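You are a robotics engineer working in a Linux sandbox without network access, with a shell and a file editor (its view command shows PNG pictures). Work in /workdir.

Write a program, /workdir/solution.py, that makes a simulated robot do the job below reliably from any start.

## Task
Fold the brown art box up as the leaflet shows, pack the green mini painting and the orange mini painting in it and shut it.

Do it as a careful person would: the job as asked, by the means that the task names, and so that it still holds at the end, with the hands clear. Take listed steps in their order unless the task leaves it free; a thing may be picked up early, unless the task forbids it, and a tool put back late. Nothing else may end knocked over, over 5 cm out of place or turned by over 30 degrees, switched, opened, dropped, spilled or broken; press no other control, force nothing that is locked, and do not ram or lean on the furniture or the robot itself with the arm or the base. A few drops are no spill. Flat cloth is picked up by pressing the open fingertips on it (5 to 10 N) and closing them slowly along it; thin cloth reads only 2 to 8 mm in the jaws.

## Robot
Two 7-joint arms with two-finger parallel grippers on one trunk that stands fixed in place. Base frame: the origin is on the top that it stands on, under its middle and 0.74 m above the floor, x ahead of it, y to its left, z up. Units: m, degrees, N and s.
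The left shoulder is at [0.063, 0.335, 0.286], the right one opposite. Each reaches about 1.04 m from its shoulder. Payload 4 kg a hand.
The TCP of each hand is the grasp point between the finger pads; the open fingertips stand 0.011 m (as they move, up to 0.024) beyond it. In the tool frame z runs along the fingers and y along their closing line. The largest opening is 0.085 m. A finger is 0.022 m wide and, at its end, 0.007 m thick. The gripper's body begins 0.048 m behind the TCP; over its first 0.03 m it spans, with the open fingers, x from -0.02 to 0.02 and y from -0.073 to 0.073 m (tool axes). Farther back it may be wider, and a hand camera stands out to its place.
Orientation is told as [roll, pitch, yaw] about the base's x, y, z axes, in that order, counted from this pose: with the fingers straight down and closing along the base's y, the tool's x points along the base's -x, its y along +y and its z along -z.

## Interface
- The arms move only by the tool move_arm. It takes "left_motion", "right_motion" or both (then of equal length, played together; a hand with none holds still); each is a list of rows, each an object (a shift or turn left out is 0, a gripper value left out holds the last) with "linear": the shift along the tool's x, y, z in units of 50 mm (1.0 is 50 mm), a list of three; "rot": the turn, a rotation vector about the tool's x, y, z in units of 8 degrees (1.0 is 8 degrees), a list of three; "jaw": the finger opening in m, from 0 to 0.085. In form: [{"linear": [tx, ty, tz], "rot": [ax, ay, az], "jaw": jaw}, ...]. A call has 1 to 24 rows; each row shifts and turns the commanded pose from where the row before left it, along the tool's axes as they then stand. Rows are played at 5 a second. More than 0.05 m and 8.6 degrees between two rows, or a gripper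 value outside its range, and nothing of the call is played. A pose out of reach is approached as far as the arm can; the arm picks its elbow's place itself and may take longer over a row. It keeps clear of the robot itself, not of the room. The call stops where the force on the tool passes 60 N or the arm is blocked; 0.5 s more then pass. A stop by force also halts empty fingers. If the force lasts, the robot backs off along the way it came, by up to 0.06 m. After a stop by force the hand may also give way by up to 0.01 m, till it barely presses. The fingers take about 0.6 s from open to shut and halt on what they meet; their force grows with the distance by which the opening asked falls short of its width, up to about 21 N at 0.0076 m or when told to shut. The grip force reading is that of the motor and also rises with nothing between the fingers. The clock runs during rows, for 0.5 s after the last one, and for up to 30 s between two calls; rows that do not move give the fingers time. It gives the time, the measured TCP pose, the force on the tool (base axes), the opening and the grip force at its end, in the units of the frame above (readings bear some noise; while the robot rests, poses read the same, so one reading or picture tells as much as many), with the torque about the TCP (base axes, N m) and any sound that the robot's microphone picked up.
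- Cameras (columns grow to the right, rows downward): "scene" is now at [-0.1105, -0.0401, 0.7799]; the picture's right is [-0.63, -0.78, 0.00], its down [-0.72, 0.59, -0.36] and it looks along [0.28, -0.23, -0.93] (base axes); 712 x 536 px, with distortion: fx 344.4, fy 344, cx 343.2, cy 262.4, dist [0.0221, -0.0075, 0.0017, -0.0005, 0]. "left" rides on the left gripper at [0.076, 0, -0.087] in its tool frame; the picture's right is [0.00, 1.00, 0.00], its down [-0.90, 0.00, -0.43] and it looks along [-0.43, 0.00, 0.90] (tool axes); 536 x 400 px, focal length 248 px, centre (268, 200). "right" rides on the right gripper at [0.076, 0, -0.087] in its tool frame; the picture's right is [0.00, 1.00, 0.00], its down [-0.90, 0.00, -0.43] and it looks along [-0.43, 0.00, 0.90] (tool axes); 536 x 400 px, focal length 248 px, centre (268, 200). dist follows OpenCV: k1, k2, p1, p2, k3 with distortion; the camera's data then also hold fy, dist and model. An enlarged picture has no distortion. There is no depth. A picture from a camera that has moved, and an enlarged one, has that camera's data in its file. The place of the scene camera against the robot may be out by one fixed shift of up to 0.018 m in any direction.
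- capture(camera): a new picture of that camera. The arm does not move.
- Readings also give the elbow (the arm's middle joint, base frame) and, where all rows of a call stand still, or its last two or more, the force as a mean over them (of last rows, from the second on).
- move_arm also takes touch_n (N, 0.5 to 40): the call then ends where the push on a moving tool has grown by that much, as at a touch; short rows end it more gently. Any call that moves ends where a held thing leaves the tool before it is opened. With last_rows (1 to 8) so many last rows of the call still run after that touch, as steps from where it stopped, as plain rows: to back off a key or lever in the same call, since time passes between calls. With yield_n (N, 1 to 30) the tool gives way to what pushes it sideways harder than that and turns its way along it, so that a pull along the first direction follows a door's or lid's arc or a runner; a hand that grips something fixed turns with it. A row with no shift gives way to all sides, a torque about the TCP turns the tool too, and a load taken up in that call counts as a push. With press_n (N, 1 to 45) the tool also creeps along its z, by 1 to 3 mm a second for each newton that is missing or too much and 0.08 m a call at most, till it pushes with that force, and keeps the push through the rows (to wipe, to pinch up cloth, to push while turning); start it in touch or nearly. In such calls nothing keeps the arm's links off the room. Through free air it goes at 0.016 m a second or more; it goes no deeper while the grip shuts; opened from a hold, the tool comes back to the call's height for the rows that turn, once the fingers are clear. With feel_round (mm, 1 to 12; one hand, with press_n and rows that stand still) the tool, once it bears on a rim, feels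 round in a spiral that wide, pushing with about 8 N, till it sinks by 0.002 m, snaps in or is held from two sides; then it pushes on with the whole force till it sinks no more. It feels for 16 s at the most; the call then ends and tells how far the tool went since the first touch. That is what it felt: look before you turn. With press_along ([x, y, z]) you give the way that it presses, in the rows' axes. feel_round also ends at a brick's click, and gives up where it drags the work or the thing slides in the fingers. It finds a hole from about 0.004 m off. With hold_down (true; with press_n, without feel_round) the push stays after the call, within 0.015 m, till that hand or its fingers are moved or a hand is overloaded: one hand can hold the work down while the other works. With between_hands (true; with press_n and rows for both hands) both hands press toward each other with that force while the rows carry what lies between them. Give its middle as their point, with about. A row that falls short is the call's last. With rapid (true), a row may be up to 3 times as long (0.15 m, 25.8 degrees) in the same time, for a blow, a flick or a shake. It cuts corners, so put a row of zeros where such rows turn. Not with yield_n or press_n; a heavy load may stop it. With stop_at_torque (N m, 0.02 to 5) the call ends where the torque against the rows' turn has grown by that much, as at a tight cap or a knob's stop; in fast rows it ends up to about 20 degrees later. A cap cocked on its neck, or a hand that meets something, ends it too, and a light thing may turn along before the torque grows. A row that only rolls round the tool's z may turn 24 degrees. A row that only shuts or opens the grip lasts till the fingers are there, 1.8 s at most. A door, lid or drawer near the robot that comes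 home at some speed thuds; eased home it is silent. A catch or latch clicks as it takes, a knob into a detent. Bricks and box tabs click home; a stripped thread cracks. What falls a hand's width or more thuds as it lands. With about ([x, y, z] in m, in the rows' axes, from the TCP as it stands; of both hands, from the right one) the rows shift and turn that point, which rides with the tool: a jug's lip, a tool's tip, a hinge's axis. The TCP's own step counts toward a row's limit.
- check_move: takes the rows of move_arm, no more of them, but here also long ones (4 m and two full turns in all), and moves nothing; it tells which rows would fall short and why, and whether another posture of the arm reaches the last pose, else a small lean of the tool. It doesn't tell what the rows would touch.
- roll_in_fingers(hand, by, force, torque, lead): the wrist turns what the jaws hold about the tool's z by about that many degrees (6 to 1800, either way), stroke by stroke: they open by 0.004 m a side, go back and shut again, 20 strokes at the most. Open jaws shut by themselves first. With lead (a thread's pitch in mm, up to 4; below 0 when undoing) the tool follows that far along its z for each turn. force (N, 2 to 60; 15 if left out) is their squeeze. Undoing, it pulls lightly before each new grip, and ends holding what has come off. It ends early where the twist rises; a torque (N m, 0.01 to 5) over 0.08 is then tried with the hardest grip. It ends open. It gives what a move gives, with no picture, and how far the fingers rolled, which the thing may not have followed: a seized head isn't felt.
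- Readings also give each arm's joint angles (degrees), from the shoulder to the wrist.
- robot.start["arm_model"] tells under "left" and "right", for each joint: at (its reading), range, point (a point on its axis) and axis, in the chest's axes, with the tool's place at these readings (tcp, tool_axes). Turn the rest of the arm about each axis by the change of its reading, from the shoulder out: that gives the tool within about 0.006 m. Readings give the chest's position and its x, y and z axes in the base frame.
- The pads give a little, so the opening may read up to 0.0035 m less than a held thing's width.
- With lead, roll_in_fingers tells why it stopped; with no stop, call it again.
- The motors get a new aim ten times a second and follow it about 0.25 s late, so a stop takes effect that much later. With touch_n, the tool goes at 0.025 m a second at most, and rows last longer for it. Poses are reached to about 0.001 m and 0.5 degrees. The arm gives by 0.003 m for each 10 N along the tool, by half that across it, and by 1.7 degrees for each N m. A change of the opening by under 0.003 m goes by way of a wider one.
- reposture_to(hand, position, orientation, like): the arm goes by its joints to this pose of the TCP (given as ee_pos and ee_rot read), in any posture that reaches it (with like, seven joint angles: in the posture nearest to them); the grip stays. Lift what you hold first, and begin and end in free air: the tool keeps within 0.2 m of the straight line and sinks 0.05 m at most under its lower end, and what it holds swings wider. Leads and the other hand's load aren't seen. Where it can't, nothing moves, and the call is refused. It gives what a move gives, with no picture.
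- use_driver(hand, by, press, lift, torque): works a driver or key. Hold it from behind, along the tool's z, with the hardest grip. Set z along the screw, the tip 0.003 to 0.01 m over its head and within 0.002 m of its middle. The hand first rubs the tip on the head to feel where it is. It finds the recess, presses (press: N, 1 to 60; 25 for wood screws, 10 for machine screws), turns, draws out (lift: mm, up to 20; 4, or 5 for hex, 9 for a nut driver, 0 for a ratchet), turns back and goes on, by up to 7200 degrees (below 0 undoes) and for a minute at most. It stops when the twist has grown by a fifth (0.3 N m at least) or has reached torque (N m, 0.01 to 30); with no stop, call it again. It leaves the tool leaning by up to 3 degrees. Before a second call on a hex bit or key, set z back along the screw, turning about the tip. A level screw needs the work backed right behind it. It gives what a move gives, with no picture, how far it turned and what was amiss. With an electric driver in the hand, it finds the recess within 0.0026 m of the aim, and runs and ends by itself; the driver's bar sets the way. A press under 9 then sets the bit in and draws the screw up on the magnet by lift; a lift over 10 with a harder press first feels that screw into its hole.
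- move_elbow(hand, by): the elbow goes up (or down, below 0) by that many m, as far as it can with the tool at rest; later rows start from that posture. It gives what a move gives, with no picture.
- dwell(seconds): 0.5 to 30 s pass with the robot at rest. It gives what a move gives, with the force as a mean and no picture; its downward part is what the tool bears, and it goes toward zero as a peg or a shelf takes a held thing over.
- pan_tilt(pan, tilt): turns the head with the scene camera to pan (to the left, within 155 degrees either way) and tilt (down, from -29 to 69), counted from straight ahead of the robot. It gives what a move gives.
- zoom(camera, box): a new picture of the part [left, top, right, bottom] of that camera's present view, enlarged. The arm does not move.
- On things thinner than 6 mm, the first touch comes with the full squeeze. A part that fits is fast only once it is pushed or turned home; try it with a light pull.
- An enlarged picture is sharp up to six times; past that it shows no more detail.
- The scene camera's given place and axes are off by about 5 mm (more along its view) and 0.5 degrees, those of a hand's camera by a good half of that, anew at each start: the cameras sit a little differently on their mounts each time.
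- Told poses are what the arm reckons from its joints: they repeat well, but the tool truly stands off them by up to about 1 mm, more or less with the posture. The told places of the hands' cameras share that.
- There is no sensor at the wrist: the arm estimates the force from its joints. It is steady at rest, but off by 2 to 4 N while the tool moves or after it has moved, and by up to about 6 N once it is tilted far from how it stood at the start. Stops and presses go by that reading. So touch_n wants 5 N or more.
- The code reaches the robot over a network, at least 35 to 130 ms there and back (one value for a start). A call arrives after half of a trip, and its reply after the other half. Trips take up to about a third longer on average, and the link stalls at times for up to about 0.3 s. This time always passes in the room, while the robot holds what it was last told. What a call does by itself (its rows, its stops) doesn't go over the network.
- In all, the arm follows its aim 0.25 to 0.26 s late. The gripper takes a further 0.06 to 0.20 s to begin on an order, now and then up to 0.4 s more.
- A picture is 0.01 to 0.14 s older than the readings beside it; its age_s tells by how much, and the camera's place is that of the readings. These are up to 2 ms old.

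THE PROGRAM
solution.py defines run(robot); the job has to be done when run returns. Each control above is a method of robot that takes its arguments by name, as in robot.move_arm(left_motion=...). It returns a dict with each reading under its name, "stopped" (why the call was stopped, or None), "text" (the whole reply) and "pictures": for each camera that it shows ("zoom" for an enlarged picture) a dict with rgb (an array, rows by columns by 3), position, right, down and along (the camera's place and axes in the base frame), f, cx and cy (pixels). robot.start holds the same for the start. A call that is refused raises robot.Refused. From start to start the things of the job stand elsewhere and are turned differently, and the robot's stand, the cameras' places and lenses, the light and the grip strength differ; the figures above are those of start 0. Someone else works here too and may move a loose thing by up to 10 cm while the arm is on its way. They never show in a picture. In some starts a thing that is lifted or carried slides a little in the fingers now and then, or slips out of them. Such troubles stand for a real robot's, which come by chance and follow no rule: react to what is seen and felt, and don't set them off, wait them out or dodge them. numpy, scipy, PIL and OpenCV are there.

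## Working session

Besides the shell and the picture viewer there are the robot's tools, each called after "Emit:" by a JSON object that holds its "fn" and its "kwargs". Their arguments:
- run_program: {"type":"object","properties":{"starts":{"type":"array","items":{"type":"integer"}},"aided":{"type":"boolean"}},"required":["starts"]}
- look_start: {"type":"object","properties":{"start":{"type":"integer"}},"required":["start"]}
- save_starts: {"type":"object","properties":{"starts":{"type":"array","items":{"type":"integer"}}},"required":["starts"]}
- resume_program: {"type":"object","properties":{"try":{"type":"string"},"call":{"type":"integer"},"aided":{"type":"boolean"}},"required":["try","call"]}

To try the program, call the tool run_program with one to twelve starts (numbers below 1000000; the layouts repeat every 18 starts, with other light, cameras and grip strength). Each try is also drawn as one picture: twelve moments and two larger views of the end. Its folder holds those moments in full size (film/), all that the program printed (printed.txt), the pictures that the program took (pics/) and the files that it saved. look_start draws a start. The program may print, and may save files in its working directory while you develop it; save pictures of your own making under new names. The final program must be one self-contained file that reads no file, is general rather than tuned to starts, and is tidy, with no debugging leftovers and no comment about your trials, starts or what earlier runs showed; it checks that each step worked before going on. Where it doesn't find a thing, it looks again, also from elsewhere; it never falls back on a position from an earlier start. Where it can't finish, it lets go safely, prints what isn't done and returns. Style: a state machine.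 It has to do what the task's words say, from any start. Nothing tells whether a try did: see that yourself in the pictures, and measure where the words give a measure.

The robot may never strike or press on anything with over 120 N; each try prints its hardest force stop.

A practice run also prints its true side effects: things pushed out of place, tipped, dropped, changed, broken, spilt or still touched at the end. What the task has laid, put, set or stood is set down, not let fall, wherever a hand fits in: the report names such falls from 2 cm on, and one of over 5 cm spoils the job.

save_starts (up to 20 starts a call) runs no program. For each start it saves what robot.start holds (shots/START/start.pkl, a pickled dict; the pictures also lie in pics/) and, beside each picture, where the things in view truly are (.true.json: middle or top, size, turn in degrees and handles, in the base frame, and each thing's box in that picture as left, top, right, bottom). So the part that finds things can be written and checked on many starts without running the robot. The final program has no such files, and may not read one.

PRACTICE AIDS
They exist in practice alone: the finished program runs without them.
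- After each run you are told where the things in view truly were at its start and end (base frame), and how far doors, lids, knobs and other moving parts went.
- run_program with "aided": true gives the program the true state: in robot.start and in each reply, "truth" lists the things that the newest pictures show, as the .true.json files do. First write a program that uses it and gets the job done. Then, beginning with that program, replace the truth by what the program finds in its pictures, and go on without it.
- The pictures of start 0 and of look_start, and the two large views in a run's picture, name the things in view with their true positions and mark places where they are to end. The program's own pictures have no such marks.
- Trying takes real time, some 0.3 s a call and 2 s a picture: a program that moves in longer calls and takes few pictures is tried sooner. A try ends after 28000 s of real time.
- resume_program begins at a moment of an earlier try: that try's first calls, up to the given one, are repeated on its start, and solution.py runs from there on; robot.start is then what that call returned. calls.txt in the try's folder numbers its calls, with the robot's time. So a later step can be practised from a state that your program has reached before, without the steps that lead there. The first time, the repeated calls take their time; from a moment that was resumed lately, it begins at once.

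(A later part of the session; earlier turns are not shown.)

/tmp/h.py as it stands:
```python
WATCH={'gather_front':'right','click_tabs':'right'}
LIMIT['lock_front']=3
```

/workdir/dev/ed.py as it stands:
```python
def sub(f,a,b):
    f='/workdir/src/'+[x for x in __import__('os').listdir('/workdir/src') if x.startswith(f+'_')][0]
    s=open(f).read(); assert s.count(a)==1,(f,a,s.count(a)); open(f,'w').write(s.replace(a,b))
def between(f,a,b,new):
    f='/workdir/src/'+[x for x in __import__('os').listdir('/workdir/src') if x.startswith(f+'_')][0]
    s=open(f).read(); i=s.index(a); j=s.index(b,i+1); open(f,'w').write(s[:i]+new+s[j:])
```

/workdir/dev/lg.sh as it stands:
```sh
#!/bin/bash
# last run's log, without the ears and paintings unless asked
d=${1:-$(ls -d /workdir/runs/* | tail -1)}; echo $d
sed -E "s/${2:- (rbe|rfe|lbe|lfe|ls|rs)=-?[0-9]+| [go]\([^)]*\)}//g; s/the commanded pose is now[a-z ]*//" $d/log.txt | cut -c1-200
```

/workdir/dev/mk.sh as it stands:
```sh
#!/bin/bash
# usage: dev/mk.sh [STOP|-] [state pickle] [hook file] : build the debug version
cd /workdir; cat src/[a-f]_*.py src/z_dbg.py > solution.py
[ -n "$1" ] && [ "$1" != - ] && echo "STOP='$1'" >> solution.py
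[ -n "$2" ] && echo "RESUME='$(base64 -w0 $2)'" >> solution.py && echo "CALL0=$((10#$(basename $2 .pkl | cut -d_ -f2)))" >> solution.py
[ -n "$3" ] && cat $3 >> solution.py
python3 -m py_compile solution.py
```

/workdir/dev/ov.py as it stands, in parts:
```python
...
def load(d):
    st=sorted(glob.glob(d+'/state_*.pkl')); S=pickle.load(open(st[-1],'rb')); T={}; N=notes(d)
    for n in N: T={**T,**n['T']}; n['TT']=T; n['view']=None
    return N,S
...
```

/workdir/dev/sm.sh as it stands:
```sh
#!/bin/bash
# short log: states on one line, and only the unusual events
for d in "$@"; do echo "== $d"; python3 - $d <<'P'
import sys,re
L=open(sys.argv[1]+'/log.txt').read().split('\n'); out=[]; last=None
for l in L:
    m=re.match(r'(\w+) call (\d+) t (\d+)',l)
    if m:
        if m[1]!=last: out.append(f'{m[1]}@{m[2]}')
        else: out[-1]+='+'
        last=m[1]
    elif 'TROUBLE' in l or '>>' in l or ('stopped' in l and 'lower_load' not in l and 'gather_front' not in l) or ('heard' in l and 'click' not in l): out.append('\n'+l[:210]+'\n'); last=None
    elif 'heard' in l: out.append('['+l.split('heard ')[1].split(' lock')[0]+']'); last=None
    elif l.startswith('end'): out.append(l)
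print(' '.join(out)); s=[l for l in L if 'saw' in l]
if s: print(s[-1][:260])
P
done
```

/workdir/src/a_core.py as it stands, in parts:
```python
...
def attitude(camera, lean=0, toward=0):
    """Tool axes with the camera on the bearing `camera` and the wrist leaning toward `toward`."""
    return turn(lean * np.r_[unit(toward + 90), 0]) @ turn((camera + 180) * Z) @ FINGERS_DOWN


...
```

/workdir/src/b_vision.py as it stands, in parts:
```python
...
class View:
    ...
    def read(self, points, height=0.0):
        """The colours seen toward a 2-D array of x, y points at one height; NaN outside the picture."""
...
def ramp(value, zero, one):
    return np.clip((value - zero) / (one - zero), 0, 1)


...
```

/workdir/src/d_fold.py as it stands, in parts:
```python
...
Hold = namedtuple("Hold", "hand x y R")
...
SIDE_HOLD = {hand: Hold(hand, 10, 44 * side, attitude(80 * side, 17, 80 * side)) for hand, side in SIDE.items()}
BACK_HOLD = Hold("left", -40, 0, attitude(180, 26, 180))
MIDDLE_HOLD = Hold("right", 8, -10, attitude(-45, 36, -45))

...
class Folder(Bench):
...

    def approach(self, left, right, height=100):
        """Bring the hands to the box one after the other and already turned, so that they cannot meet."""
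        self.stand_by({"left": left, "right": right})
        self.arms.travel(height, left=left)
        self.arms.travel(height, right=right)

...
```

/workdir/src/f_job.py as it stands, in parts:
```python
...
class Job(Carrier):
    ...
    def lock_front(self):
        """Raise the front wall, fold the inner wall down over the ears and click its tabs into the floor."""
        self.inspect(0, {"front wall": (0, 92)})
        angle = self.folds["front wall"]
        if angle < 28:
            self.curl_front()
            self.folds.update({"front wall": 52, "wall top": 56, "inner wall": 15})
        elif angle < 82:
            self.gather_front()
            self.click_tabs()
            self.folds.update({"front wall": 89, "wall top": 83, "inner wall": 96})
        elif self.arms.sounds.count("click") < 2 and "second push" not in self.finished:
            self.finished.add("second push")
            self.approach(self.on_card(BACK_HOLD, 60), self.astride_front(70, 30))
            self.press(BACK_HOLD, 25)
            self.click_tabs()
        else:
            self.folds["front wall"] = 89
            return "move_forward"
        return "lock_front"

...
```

```bash
cd /workdir; dev/sm.sh runs/049_start15 | tail -40; tail -30 runs/049_start15/moves.txt | cut -c1-260; cat dev/kin.py; ls runs | tail -8
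```

```text
== runs/049_start15
survey@0 place_blank@8+++++++ calibrate_left@65 raise_sides@74++++ tuck_ears@112++++ lock_front@149 
   >> ['right hand out of reach, approached as far as the arm can: row 9 (row 9: the arm would meet the other arm; short by 0.007 m and 1.0 degrees)'] lock_front:1308>curl_front:833>approach:736>travel:237
 
   TROUBLE Trouble('a move stopped: out of reach')
 
   >> ['right hand out of reach, approached as far as the arm can: row 1 (row 1: the arm would meet the other arm; short by 0.011 m and 0.0 degrees)'] let_go:1415
 
   >> ['left hand out of reach, approached as far as the arm can: row 1 (row 1: the arm would meet the other arm; short by 0.016 m and 0.0 degrees)'] let_go:1415
 
   >> ['right hand out of reach, approached as far as the arm can: row 1 (row 1: the arm would meet the other arm; short by 0.032 m and 0.0 degrees)'] let_go:1418>rest:624>travel:237
 lock_front@163 
   >> ['right hand out of reach, approached as far as the arm can: row 9 (row 9: the arm would meet the other arm; short by 0.007 m and 1.0 degrees)'] lock_front:1308>curl_front:833>approach:736>travel:237
 
   TROUBLE Trouble('a move stopped: out of reach')
 
   >> ['right hand out of reach, approached as far as the arm can: row 1 (row 1: the arm would meet the other arm; short by 0.011 m and 0.0 degrees)'] let_go:1415
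 
   >> ['left hand out of reach, approached as far as the arm can: row 1 (row 1: the arm would meet the other arm; short by 0.017 m and 0.0 degrees)'] let_go:1415
 
   >> ['right hand out of reach, approached as far as the arm can: row 1 (row 1: the arm would meet the other arm; short by 0.026 m and 0.0 degrees)'] let_go:1418>rest:624>travel:237
 lock_front@178 
   >> ['right hand out of reach, approached as far as the arm can: row 9 (row 9: the arm would meet the other arm; short by 0.01 m and 1.0 degrees)'] lock_front:1308>curl_front:833>approach:736>travel:237
 
   TROUBLE Trouble('a move stopped: out of reach')
 end t 400
   saw 379.4,-308.0,0.7 front wall=0 | true rbe=92 rfe=89 rs=86 lbe=90 lfe=89 ls=85 box 379,-307,1 t0 g(131,-662,8,88,t0) o(230,-686,8,27,t0)
150 322 lock_front:1305>inspect:1521>inspect:657>look_down:620>travel:237 | l [341.  -45.7 174.6] F[ 1.  -1.  -1.6] w0.0 | r [ 379.9 -299.   230.9] F[-0.2 -0.6 -1.1] w84.7
152 328 lock_front:1308>curl_front:833>approach:734>stand_by:630>travel:237 | l [341.3 -45.6 174.6] F[ 1.8 -1.  -2. ] w0.0 | r [ 420.1 -508.9  174.6] F[ 0.5  1.  -0.4] w0.0
153 330 lock_front:1308>curl_front:833>approach:735>travel:237 | l [ 329.4 -306.5   89.6] F[ 1.2 -0.5 -4.8] w0.0 | r [ 419.9 -509.1  174.6] F[0.2 0.7 0.1] w0.0
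154 335 lock_front:1308>curl_front:833>approach:736>travel:237 | l [ 329.8 -306.7   90.2] F[ 1.7 -0.3 -3.7] w0.0 | r [ 572.4 -329.5  103.1] F[-1.1  0.3 -1.3] w0.0
155 337 let_go:1414 | l [ 329.8 -306.6   90. ] F[ 0.1 -1.3 -4.6] w0.0 | r [ 572.7 -327.8  103.1] F[-1.5  0.6 -0.9] w10.1
156 338 let_go:1415 | l [ 329.8 -306.6   90. ] F[ 0.8 -1.2 -4.3] w0.0 | r [ 572.7 -328.   114.2] F[-0.8  0.  -1.7] w10.1
157 339 let_go:1414 | l [ 329.8 -306.6   89.9] F[ 0.8 -1.  -4.7] w10.1 | r [ 572.7 -327.9  114.1] F[-0.9  0.2 -1.5] w10.1
158 340 let_go:1415 | l [ 329.8 -306.4   94.3] F[ 1.1 -0.4 -5. ] w10.1 | r [ 572.7 -327.9  114.1] F[-1.   0.  -1.1] w10.1
159 341 let_go:1418>rest:624>travel:237 | l [ 329.9 -306.3   94. ] F[ 1.6  0.2 -4.4] w10.1 | r [ 572.1 -327.9  124.5] F[ 0.4  0.5 -1. ] w10.1
161 350 let_go:1418>rest:624>travel:237 | l [478.9 293.6 252.2] F[ 1.8 -1.6 -2.5] w85.1 | r [ 420.1 -560.   261.1] F[-1.6  0.3 -1. ] w10.1
162 352 let_go:1418>rest:624>travel:237 | l [404.3 381.9 262.1] F[ 1.8  1.5 -2.2] w85.1 | r [ 420.1 -560.   261. ] F[-1.5  0.  -0.4] w10.1
163 352 let_go:1418>rest:624>travel:242 | l [401.9 382.1 260.6] F[ 1.1  0.2 -2.7] w85.1 | r [ 420.  -560.1  261.1] F[-1.1  0.1 -1. ] w10.1
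164 356 lock_front:1305>inspect:1521>inspect:657>look_down:620>travel:237 | l [401.9 382.1 260.6] F[ 0.5 -0.3 -3.2] w85.1 | r [ 379.6 -298.9  230.9] F[ 0.5 -0.5  0.2] w85.1
166 362 lock_front:1308>curl_front:833>approach:734>stand_by:630>travel:237 | l [340.1 -44.8 172.3] F[ 1.3 -0.2 -4. ] w0.0 | r [ 419.7 -508.4  173.6] F[ 0.3  0.2 -0.2] w0.0
167 362 lock_front:1308>curl_front:833>approach:734>stand_by:630>travel:242 | l [341.5 -44.8 174.6] F[ 1.9  0.  -2.8] w0.0 | r [ 419.7 -508.4  173.6] F[0.  0.6 0.1] w0.0
168 365 lock_front:1308>curl_front:833>approach:735>travel:237 | l [ 329.7 -306.3   90.8] F[ 0.5 -0.7 -3.1] w0.0 | r [ 419.5 -508.6  173.5] F[-0.2  0.2 -0.8] w0.0
169 368 lock_front:1308>curl_front:833>approach:736>travel:237 | l [ 329.9 -305.9   90.8] F[ 1.6 -1.4 -5.8] w0.0 | r [ 572.9 -328.   101.5] F[-1.3  0.9 -0.7] w0.0
170 370 let_go:1414 | l [ 330.  -305.8   90.8] F[ 2.4 -1.5 -5.4] w0.0 | r [ 572.7 -327.5  101.4] F[-1.2 -0.4 -1. ] w10.1
171 371 let_go:1415 | l [ 330.  -305.8   90.8] F[ 1.9 -1.8 -5.5] w0.0 | r [ 572.  -327.7  112.2] F[-1.8  0.3 -0.4] w10.1
172 373 let_go:1414 | l [ 330.  -305.8   90.8] F[ 1.7 -1.8 -4.6] w10.1 | r [ 572.1 -327.5  112.3] F[-1.6  0.5 -0.2] w10.1
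173 374 let_go:1415 | l [ 330.2 -305.9   93.2] F[ 1.3 -2.1 -4.7] w10.1 | r [ 572.1 -327.5  112.3] F[-1.8  0.8 -0.1] w10.1
174 374 let_go:1418>rest:624>travel:237 | l [ 330.2 -305.9   92.9] F[ 1.7 -2.2 -4.5] w10.1 | r [ 572.1 -327.6  129.5] F[-0.5  1.1 -0.6] w10.1
176 383 let_go:1418>rest:624>travel:237 | l [474.1 294.5 254.7] F[ 1.7 -1.  -3.5] w85.1 | r [ 420.3 -559.7  260.8] F[-0.7  0.3 -1. ] w10.1
177 385 let_go:1418>rest:624>travel:237 | l [400.6 382.  264.4] F[ 1.  -0.1 -3.3] w85.1 | r [ 420.3 -559.7  260.8] F[-0.1  0.6 -0.7] w10.1
178 386 let_go:1418>rest:624>travel:242 | l [401.9 382.3 261.5] F[ 0.8  0.  -3.2] w85.1 | r [ 420.2 -559.7  260.9] F[-0.1  0.3 -0.6] w10.1
179 388 lock_front:1305>inspect:1521>inspect:657>look_down:620>travel:237 | l [401.9 382.3 261.7] F[ 1.9 -1.3 -4.2] w85.1 | r [ 379.6 -298.3  230.6] F[ 0.5 -0.8 -0.9] w85.1
181 394 lock_front:1308>curl_front:833>approach:734>stand_by:630>travel:237 | l [341.4 -45.6 172.4] F[ 0.9  0.6 -4.4] w0.0 | r [ 420.6 -508.1  174.3] F[-1.   2.4 -0.1] w0.0
182 396 lock_front:1308>curl_front:833>approach:735>travel:237 | l [ 328.8 -305.6   86.9] F[ 1.1 -2.1 -5.5] w0.0 | r [ 420.4 -508.4  174.3] F[-0.4  1.7 -0.4] w0.0
183 397 lock_front:1308>curl_front:833>approach:735>travel:242 | l [ 330.6 -305.4   89.5] F[ 2.4 -0.5 -6.3] w0.0 | r [ 420.4 -508.3  174.3] F[-0.5  1.8 -0.8] w0.0
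184 400 lock_front:1308>curl_front:833>approach:736>travel:237 | l [ 330.6 -305.4   89.3] F[ 2.5 -0.9 -5.2] w0.0 | r [ 571.9 -329.9  102.4] F[-1.5 -1.4 -0.6] w0.0
import numpy as np
from scipy.spatial.transform import Rotation as Rot
def _rod(a,t):
    K=np.array([[0,-a[2],a[1]],[a[2],0,-a[0]],[-a[1],a[0],0]]); return np.eye(3)+np.sin(t)*K+(1-np.cos(t))*K@K
class Arm:
    def __init__(s,m,chest):
        s.at=np.radians(m['at']); s.lim=np.radians(m['range']); s.pt=np.array(m['point'])+chest
        s.ax=np.array(m['axis']); s.ax/=np.linalg.norm(s.ax,axis=1)[:,None]
        s.tcp=np.array(m['tcp'])+chest; s.R=Rot.from_matrix(np.array(m['tool_axes']).T).as_matrix()
    def fk(s,q):
        R=np.eye(3); t=np.zeros(3); P=[];A=[]
        for i in range(7):
            P.append(R@s.pt[i]+t); A.append(R@s.ax[i])
            Q=_rod(s.ax[i],q[i]-s.at[i]); t=t+R@(s.pt[i]-Q@s.pt[i]); R=R@Q
        return R@s.tcp+t,R@s.R,np.array(P),np.array(A)
    def ik(s,p,R,q0,n=60,up=0.3):
        q=np.array(q0,float)
        for it in range(n):
            t,Q,P,A=s.fk(q)
            e=np.r_[p-t,0.3*Rot.from_matrix(R@Q.T).as_rotvec()]
            J=np.vstack([np.cross(A,t-P).T,0.3*A.T])
            Ji=J.T@np.linalg.inv(J@J.T+1e-4*np.eye(6))
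            g=np.r_[np.cross(A[:3],P[3]-P[:3])[:,2],0,0,0,0]*up*5*(it<n-10)
            dq=Ji@e+(np.eye(7)-Ji@J)@g
            q+=dq*min(1,0.4/max(1e-9,abs(dq).max()))
        t,Q,P,A=s.fk(q)
        err=np.linalg.norm(p-t)+0.3*Rot.from_matrix(R@Q.T).magnitude()
        q=(q+np.pi)%(2*np.pi)-np.pi
        return q,err,P
044_start2
045_start2
046_start2
047_start2
048_start2
049_start0
049_start15
049_start8
```

```bash
cd /workdir; python3 - <<'E'
exec(open('/workdir/dev/ed.py').read())
sub('d','BACK_HOLD = Hold("left", -40, 0, attitude(180, 26, 180))\n','')
sub('d','''    def approach(self, left''','''    def back_hold(self):
        """The left hand's hold behind the front wall; far to the right it leans out from under the right arm."""
        share = ramp(self.box.y, -200, -290)
        return Hold("left", 3 * share - 40, 0, attitude(180 - 45 * share, 26 + 5 * share, 180 - 45 * share))

    def approach(self, left''')
for f in ('d_fold.py','f_job.py'):
    p='/workdir/src/'+f; s=open(p).read().replace('BACK_HOLD','self.back_hold()'); open(p,'w').write(s)
E
echo "WATCH={'click_tabs':'scene'}" > /tmp/h.py; echo "WATCH={}" > /tmp/h.py; dev/mk.sh - runs/049_start15/state_0149.pkl /tmp/h.py
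```

```text
(no output)
```

Emit:
{"fn": "resume_program", "kwargs": {"try": "049_start15", "call": 149, "aided": true}}

```text
start 15: the program ran to its end; ended at 774 s after 238 calls; force stops 0; side effects: none; picture: runs/050_start15/film.png
truly, at the start (base frame, m): brown art box middle [0.262, -0.5, 0.002], turned 73.0 degrees; green mini painting middle [0.131, -0.662, 0.008], turned -2.0 degrees; brown art box inside top [0.261, -0.5, 0.003], turned 73.0 degrees; orange mini painting middle [0.203, -0.21, 0.008], turned -63.0 degrees; brown art box left back ear middle [0.15, -0.568, 0.002], turned to 0.0 degrees (shut 90.0, open 0.0); brown art box left side middle [0.233, -0.594, 0.002], turned to 0.0 degrees (shut 90.0, open 0.0); brown art box left lid wing middle [0.07, -0.533, 0.002], turned to 0.0 degrees (shut 90.0, open 0.0); yellow t-shirt middle [0.294, 0.013, 0.022], its own corners (two of the hem, then the upper outer ends) [[0.344, 0.036, 0.003], [0.29, 0.007, 0.002], [0.262, 0.075, 0.001], [0.338, -0.102, 0.002]], the middle of its top edge [0.249, -0.022, 0.002], 22% lying open; brown art box left front ear middle [0.319, -0.621, 0.002], turned to -0.0 degrees (shut 90.0, open 0.0); box leaflet middle [-0.128, -0.475, 0.133], turned 90.0 degrees
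truly, at the end (base frame, m): brown art box middle [0.364, -0.213, 0.002], turned 90.0 degrees; brown art box inside top [0.362, -0.213, 0.003], turned 90.0 degrees; yellow t-shirt middle [0.294, 0.013, 0.022], its own corners (two of the hem, then the upper outer ends) [[0.344, 0.036, 0.003], [0.29, 0.007, 0.002], [0.262, 0.075, 0.001], [0.338, -0.102, 0.002]], the middle of its top edge [0.249, -0.022, 0.002], 22% lying open; brown art box lid middle [0.357, -0.213, 0.044], turned to 93.1 degrees (shut 90.0, open 0.0); brown art box wall top middle [0.427, -0.213, 0.045], turned to 82.9 degrees (shut 90.0, open 0.0); brown art box right lid wing middle [0.359, -0.141, 0.028], turned to 89.8 degrees (shut 90.0, open 0.0); brown art box lid flap middle [0.419, -0.213, 0.027], turned to 86.4 degrees (shut 90.0, open 0.0); brown art box inner wall middle [0.423, -0.213, 0.024], turned to 96.0 degrees (shut 90.0, open 0.0); brown art box back wall middle [0.296, -0.213, 0.023], turned to 87.3 degrees (shut 90.0, open 0.0); brown art box right side middle [0.364, -0.136, 0.023], turned to 89.1 degrees (shut 90.0, open 0.0); brown art box left lid wing middle [0.359, -0.285, 0.028], turned to 89.8 degrees (shut 90.0, open 0.0); brown art box front wall middle [0.43, -0.213, 0.023], turned to 89.4 degrees (shut 90.0, open 0.0); brown art box left side middle [0.364, -0.29, 0.023], turned to 89.1 degrees (shut 90.0, open 0.0)
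truly, parts that move: brown art box left back ear turns from 90 (shut) to 0 (open) degrees: 0 at the start, -38.5 to 157.6 on the way, 91.3 at the end; brown art box left side turns from 90 (shut) to 0 (open) degrees: 0 at the start, 0 to 149.1 on the way, 89.1 at the end; brown art box left lid wing turns from 90 (shut) to 0 (open) degrees: 0 at the start, 0 to 154.2 on the way, 89.8 at the end; brown art box left front ear turns from 90 (shut) to 0 (open) degrees: -0 at the start, -38.5 to 152.6 on the way, 89.5 at the end; brown art box inner wall turns from 90 (shut) to 0 (open) degrees: 0 at the start, 0 to 112.9 on the way, 96 at the end; brown art box wall top turns from 90 (shut) to 0 (open) degrees: -0 at the start, -0 to 98.9 on the way, 82.9 at the end; brown art box front wall turns from 90 (shut) to 0 (open) degrees: -0 at the start, -0 to 90.9 on the way, 89.4 at the end; brown art box right front ear turns from 90 (shut) to 0 (open) degrees: -0 at the start, -27 to 152.5 on the way, 89.5 at the end
stopped at None
```

```bash
cd /workdir; dev/lg.sh | cut -c1-240
```

```text
/workdir/runs/050_start15
lock_front call 149 t 321
   saw 380.0,-308.9,0.8 front wall=0 | true box 379,-307,1 t0
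lock_front call 162 t 352
   saw 378.5,-311.0,0.1 front wall=52 | true fw=51 iw=2 wt=55 box 378,-309,0 t0
   heard click, click lock_front:1316>click_tabs:877
lock_front call 202 t 412
   saw 379.2,-311.5,0.1 front wall=91 | true fw=89 iw=95 wt=84 box 378,-310,0 t0
move_forward call 207 t 420
   saw 379.4,-311.9,0.0 | true fw=89 iw=95 wt=84 box 378,-310,0 t0
move_forward call 215 t 430
   saw 421.9,-304.2,-15.0 | true fw=89 iw=95 wt=84 box 421,-303,-15 t0
crease_lid call 217 t 432
   saw 422.1,-304.3,-15.1 flap=0 | true iw=95 wt=84 box 421,-303,-15 t0
crease_lid call 233 t 463
   saw 424.2,-304.2,-14.9 flap=66 | true iw=95 lf=59 wt=84 box 423,-303,-15 t0
crease_lid call 237 t 474
   saw 424.0,-304.3,-14.8 left wing=60 | true iw=95 lf=59 wt=84 box 423,-303,-15 t0
crease_lid call 254 t 512
   saw 423.6,-305.1,-14.7 left wing=95 | true iw=95 rlw=1 lf=59 llw=90 wt=84 box 423,-304,-15 t0
crease_lid call 260 t 522
   saw 423.8,-305.0,-14.9 right wing=0 | true iw=95 rlw=1 lf=59 llw=90 wt=84 box 423,-304,-15 t0
crease_lid call 275 t 553
   saw 425.5,-305.4,-15.2 right wing=91 | true iw=95 rlw=90 lf=59 llw=90 wt=84 box 424,-304,-15 t0
crease_lid call 279 t 562
move_inward call 279 t 562
   saw 425.0,-305.0,-14.8 | true fw=89 iw=95 llw=90 wt=84 box 424,-304,-15 t0
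move_inward call 287 t 574
   saw 422.2,-216.6,0.1 | true fw=89 iw=96 llw=90 wt=83 box 422,-215,0 t0
raise_back call 291 t 581
   saw 422.1,-216.5,-0.3 back wall=0 | true fw=89 iw=96 llw=90 wt=83 box 422,-215,0 t0
raise_back call 309 t 623
   saw 425.8,-216.4,-0.3 back wall=38 | true bw=42 iw=96 rlw=90 l=3 lf=59 llw=90 wt=83 box 425,-215,0 t0
move_back call 313 t 631
   saw 425.8,-216.7,-0.3 | true bw=42 iw=96 rlw=90 l=3 lf=59 llw=90 wt=83 box 425,-215,0 t0
move_back call 321 t 642
   saw 362.8,-214.1,-0.0 | true bw=42 iw=96 rlw=90 l=2 lf=59 llw=90 wt=83 box 363,-213,0 t0
pack call 323 t 644
   saw 362.7,-213.9,-0.1 | true fw=89 iw=96 rlw=90 l=2 lf=59 llw=90 wt=83 box 363,-213,0 t0
   carry green Grip(hand='right', turn=0, camera=0, lean=0) (131.8, -663.8) mm, -92.0 degrees -> (359.7, -242.9) mm, -0.1 degrees | true rlw=90 lf=59 box 363,-213,0 t0
   stopped stopped in row 10 (right hand): the force on the tool changed by as much as was asked; the pack:1386>carry:1528>carry:1105>lower_load:1088
pack call 344 t 682
   saw 362.8,-214.3,-0.2 | true fw=89 iw=96 rlw=90 l=2 lf=59 llw=90 wt=83 box 363,-213,0 t0
   carry orange Grip(hand='right', turn=0, camera=0, lean=0) (230.9, -687.8) mm, 27.0 degrees -> (359.9, -184.3) mm, -0.2 degrees | true rlw=90 box 363,-213,0 t0
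   stopped stopped in row 11 (right hand): the force on the tool changed by as much as was asked; the pack:1386>carry:1528>carry:1105>lower_load:1088
pack call 360 t 713
   saw 363.0,-214.3,-0.2 | true fw=89 iw=96 rlw=90 l=2 lf=59 llw=90 wt=83 box 363,-213,0 t0
shut call 362 t 716
   saw 362.9,-214.4,-0.1 | true fw=89 iw=96 rlw=90 l=2 lf=59 llw=90 wt=83 box 363,-213,0 t0
check_shut call 382 t 762
   saw 364.2,-213.5,-0.0 lid=30 | true bw=87 fw=89 iw=96 rlw=90 l=93 lf=86 llw=90 wt=83 box 364,-213,0 t0
shut call 387 t 773
end t 773
```

```bash
cd /workdir; cat dev/ov.py; ls runs/050_start15/pics | tail -12; for f in runs/050_start15/note_*.json; do python3 -c "
import json,sys
d=json.load(open('$f')); print('$f'[-8:-5], d['call'], d['cam'], d['where'][-60:])"; done | tail -32; nproc; uptime
```

```text
"overlay: ov.py run call... draws the true model (green) and the fit from the state (red)"
import sys
exec(open('/workdir/dev/vt.py').read())
NAMES={'lid flap':'flap','left lid wing':'left wing','right lid wing':'right wing'}
def true_folds(T):
    o={}
    for k,v in T.items():
        if 'now' in v:
            k=NAMES.get(k,k); k=k.replace('left','L').replace('right','left').replace('L','right'); o[k]=v['now']
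    return o
def true_box(T):
    return tframe(T['brown art box'])
def pix(v,P):
    eye,ax=v.place(); r=(P-eye)@ax; s=v.shot
    return np.c_[s['cx']-.5+s['f']*r[:,0]/r[:,2],s['cy']-.5+s['f']*r[:,1]/r[:,2]]
def draw(v,im,box,folds,col,sc):
    for n,c in slabs(folds).items():
        q=(pix(v,box.to_base(c))+.5)*sc-.5; k=len(q)//2
        for f in(q[:k],q[k:]): cv2.polylines(im,[np.round(f*16).astype(np.int32)],True,col,1,cv2.LINE_AA,4)
def load(d):
    st=sorted(glob.glob(d+'/state_*.pkl')); S=pickle.load(open(st[-1],'rb')); T={}; N=notes(d)
    for n in N: T={**T,**n['T']}; n['TT']=T; n['view']=None
    return N,S
def view(n,S):
    sh=shot(n['file']); sh['position']=np.array(sh['position'])+S['arms'][0].get(n['cam'],0)/1000
    return View(n['cam'],sh,S['mounts'])
if __name__=='__main__':
    N,S=load(sys.argv[1]); ims=[]
    for c in map(int,sys.argv[2:]):
        n=min(N,key=lambda n:abs(n['call']-c)); v=view(n,S); im=cv2.resize(cv2.imread(n['file']),None,fx=2,fy=2,interpolation=cv2.INTER_CUBIC)
        raw=im.copy(); draw(v,im,true_box(n['TT']),true_folds(n['TT']),(0,255,0),2); ims.append(np.vstack([raw,im])); print(n['call'],n['file'],true_folds(n['TT']))
    cv2.imwrite('/tmp/m.png',np.hstack(ims))
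376_right.json
376_right.png
393_right.json
393_right.png
397_right.json
397_right.png
410_right.json
410_right.png
412_right.json
412_right.png
436_right.json
436_right.png
001 151 right k_front:1309>inspect:1525>inspect:657>look_down:621>look:611
002 166 right k_front:1309>inspect:1525>inspect:657>look_down:621>look:611
003 207 right k_front:1309>inspect:1525>inspect:657>look_down:621>look:611
004 209 right lide_to:1330>inspect:1525>inspect:657>look_down:621>look:611
005 217 right lide_to:1330>inspect:1525>inspect:657>look_down:621>look:611
006 219 right verbend:1272>inspect:1525>inspect:657>look_down:621>look:611
007 237 right verbend:1272>inspect:1525>inspect:657>look_down:621>look:611
008 239 right verbend:1272>inspect:1525>inspect:657>look_down:621>look:611
009 260 right verbend:1272>inspect:1525>inspect:657>look_down:621>look:611
010 262 right verbend:1272>inspect:1525>inspect:657>look_down:621>look:611
011 279 right verbend:1272>inspect:1525>inspect:657>look_down:621>look:611
012 281 right lide_to:1330>inspect:1525>inspect:657>look_down:621>look:611
013 291 right lide_to:1330>inspect:1525>inspect:657>look_down:621>look:611
014 293 right se_back:1356>inspect:1525>inspect:657>look_down:621>look:611
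015 313 right se_back:1356>inspect:1525>inspect:657>look_down:621>look:611
016 315 right lide_to:1330>inspect:1525>inspect:657>look_down:621>look:611
017 323 right lide_to:1330>inspect:1525>inspect:657>look_down:621>look:611
018 325 right pack:1368>inspect:1525>inspect:657>look_down:621>look:611
019 330 right pack:1384>hover:1074>look:611
020 346 right pack:1368>inspect:1525>inspect:657>look_down:621>look:611
021 350 right pack:1384>hover:1074>look:611
022 362 right pack:1368>inspect:1525>inspect:657>look_down:621>look:611
023 364 right shut:1393>inspect:1525>inspect:657>look_down:621>look:611
024 387 right ck_shut:1402>inspect:1525>inspect:657>look_down:621>look:611
2
 18:50:31 up 11:28,  0 users,  load average: 0.00, 0.01, 0.00
```

```bash
cd /workdir; python3 dev/ov.py runs/050_start15 239 387
```

```text
239 runs/050_start15/pics/279_right.png {'left front ear': 89.5, 'left side': 88.7, 'left back ear': 90.1, 'right front ear': 89.5, 'right back ear': 91.4, 'right side': 88.7, 'front wall': 89.3, 'back wall': -0.2, 'wall top': 83.6, 'inner wall': 95.4, 'left wing': 0.5, 'lid': 0.1, 'right wing': 0.5, 'flap': 59.1}
387 runs/050_start15/pics/436_right.png {'left front ear': 89.5, 'left side': 89.1, 'left back ear': 90.1, 'right front ear': 89.5, 'right back ear': 91.3, 'right side': 88.7, 'front wall': 89.4, 'back wall': 87.3, 'wall top': 82.9, 'inner wall': 96.0, 'left wing': 89.8, 'lid': 93.1, 'right wing': 89.8, 'flap': 86.4}
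```

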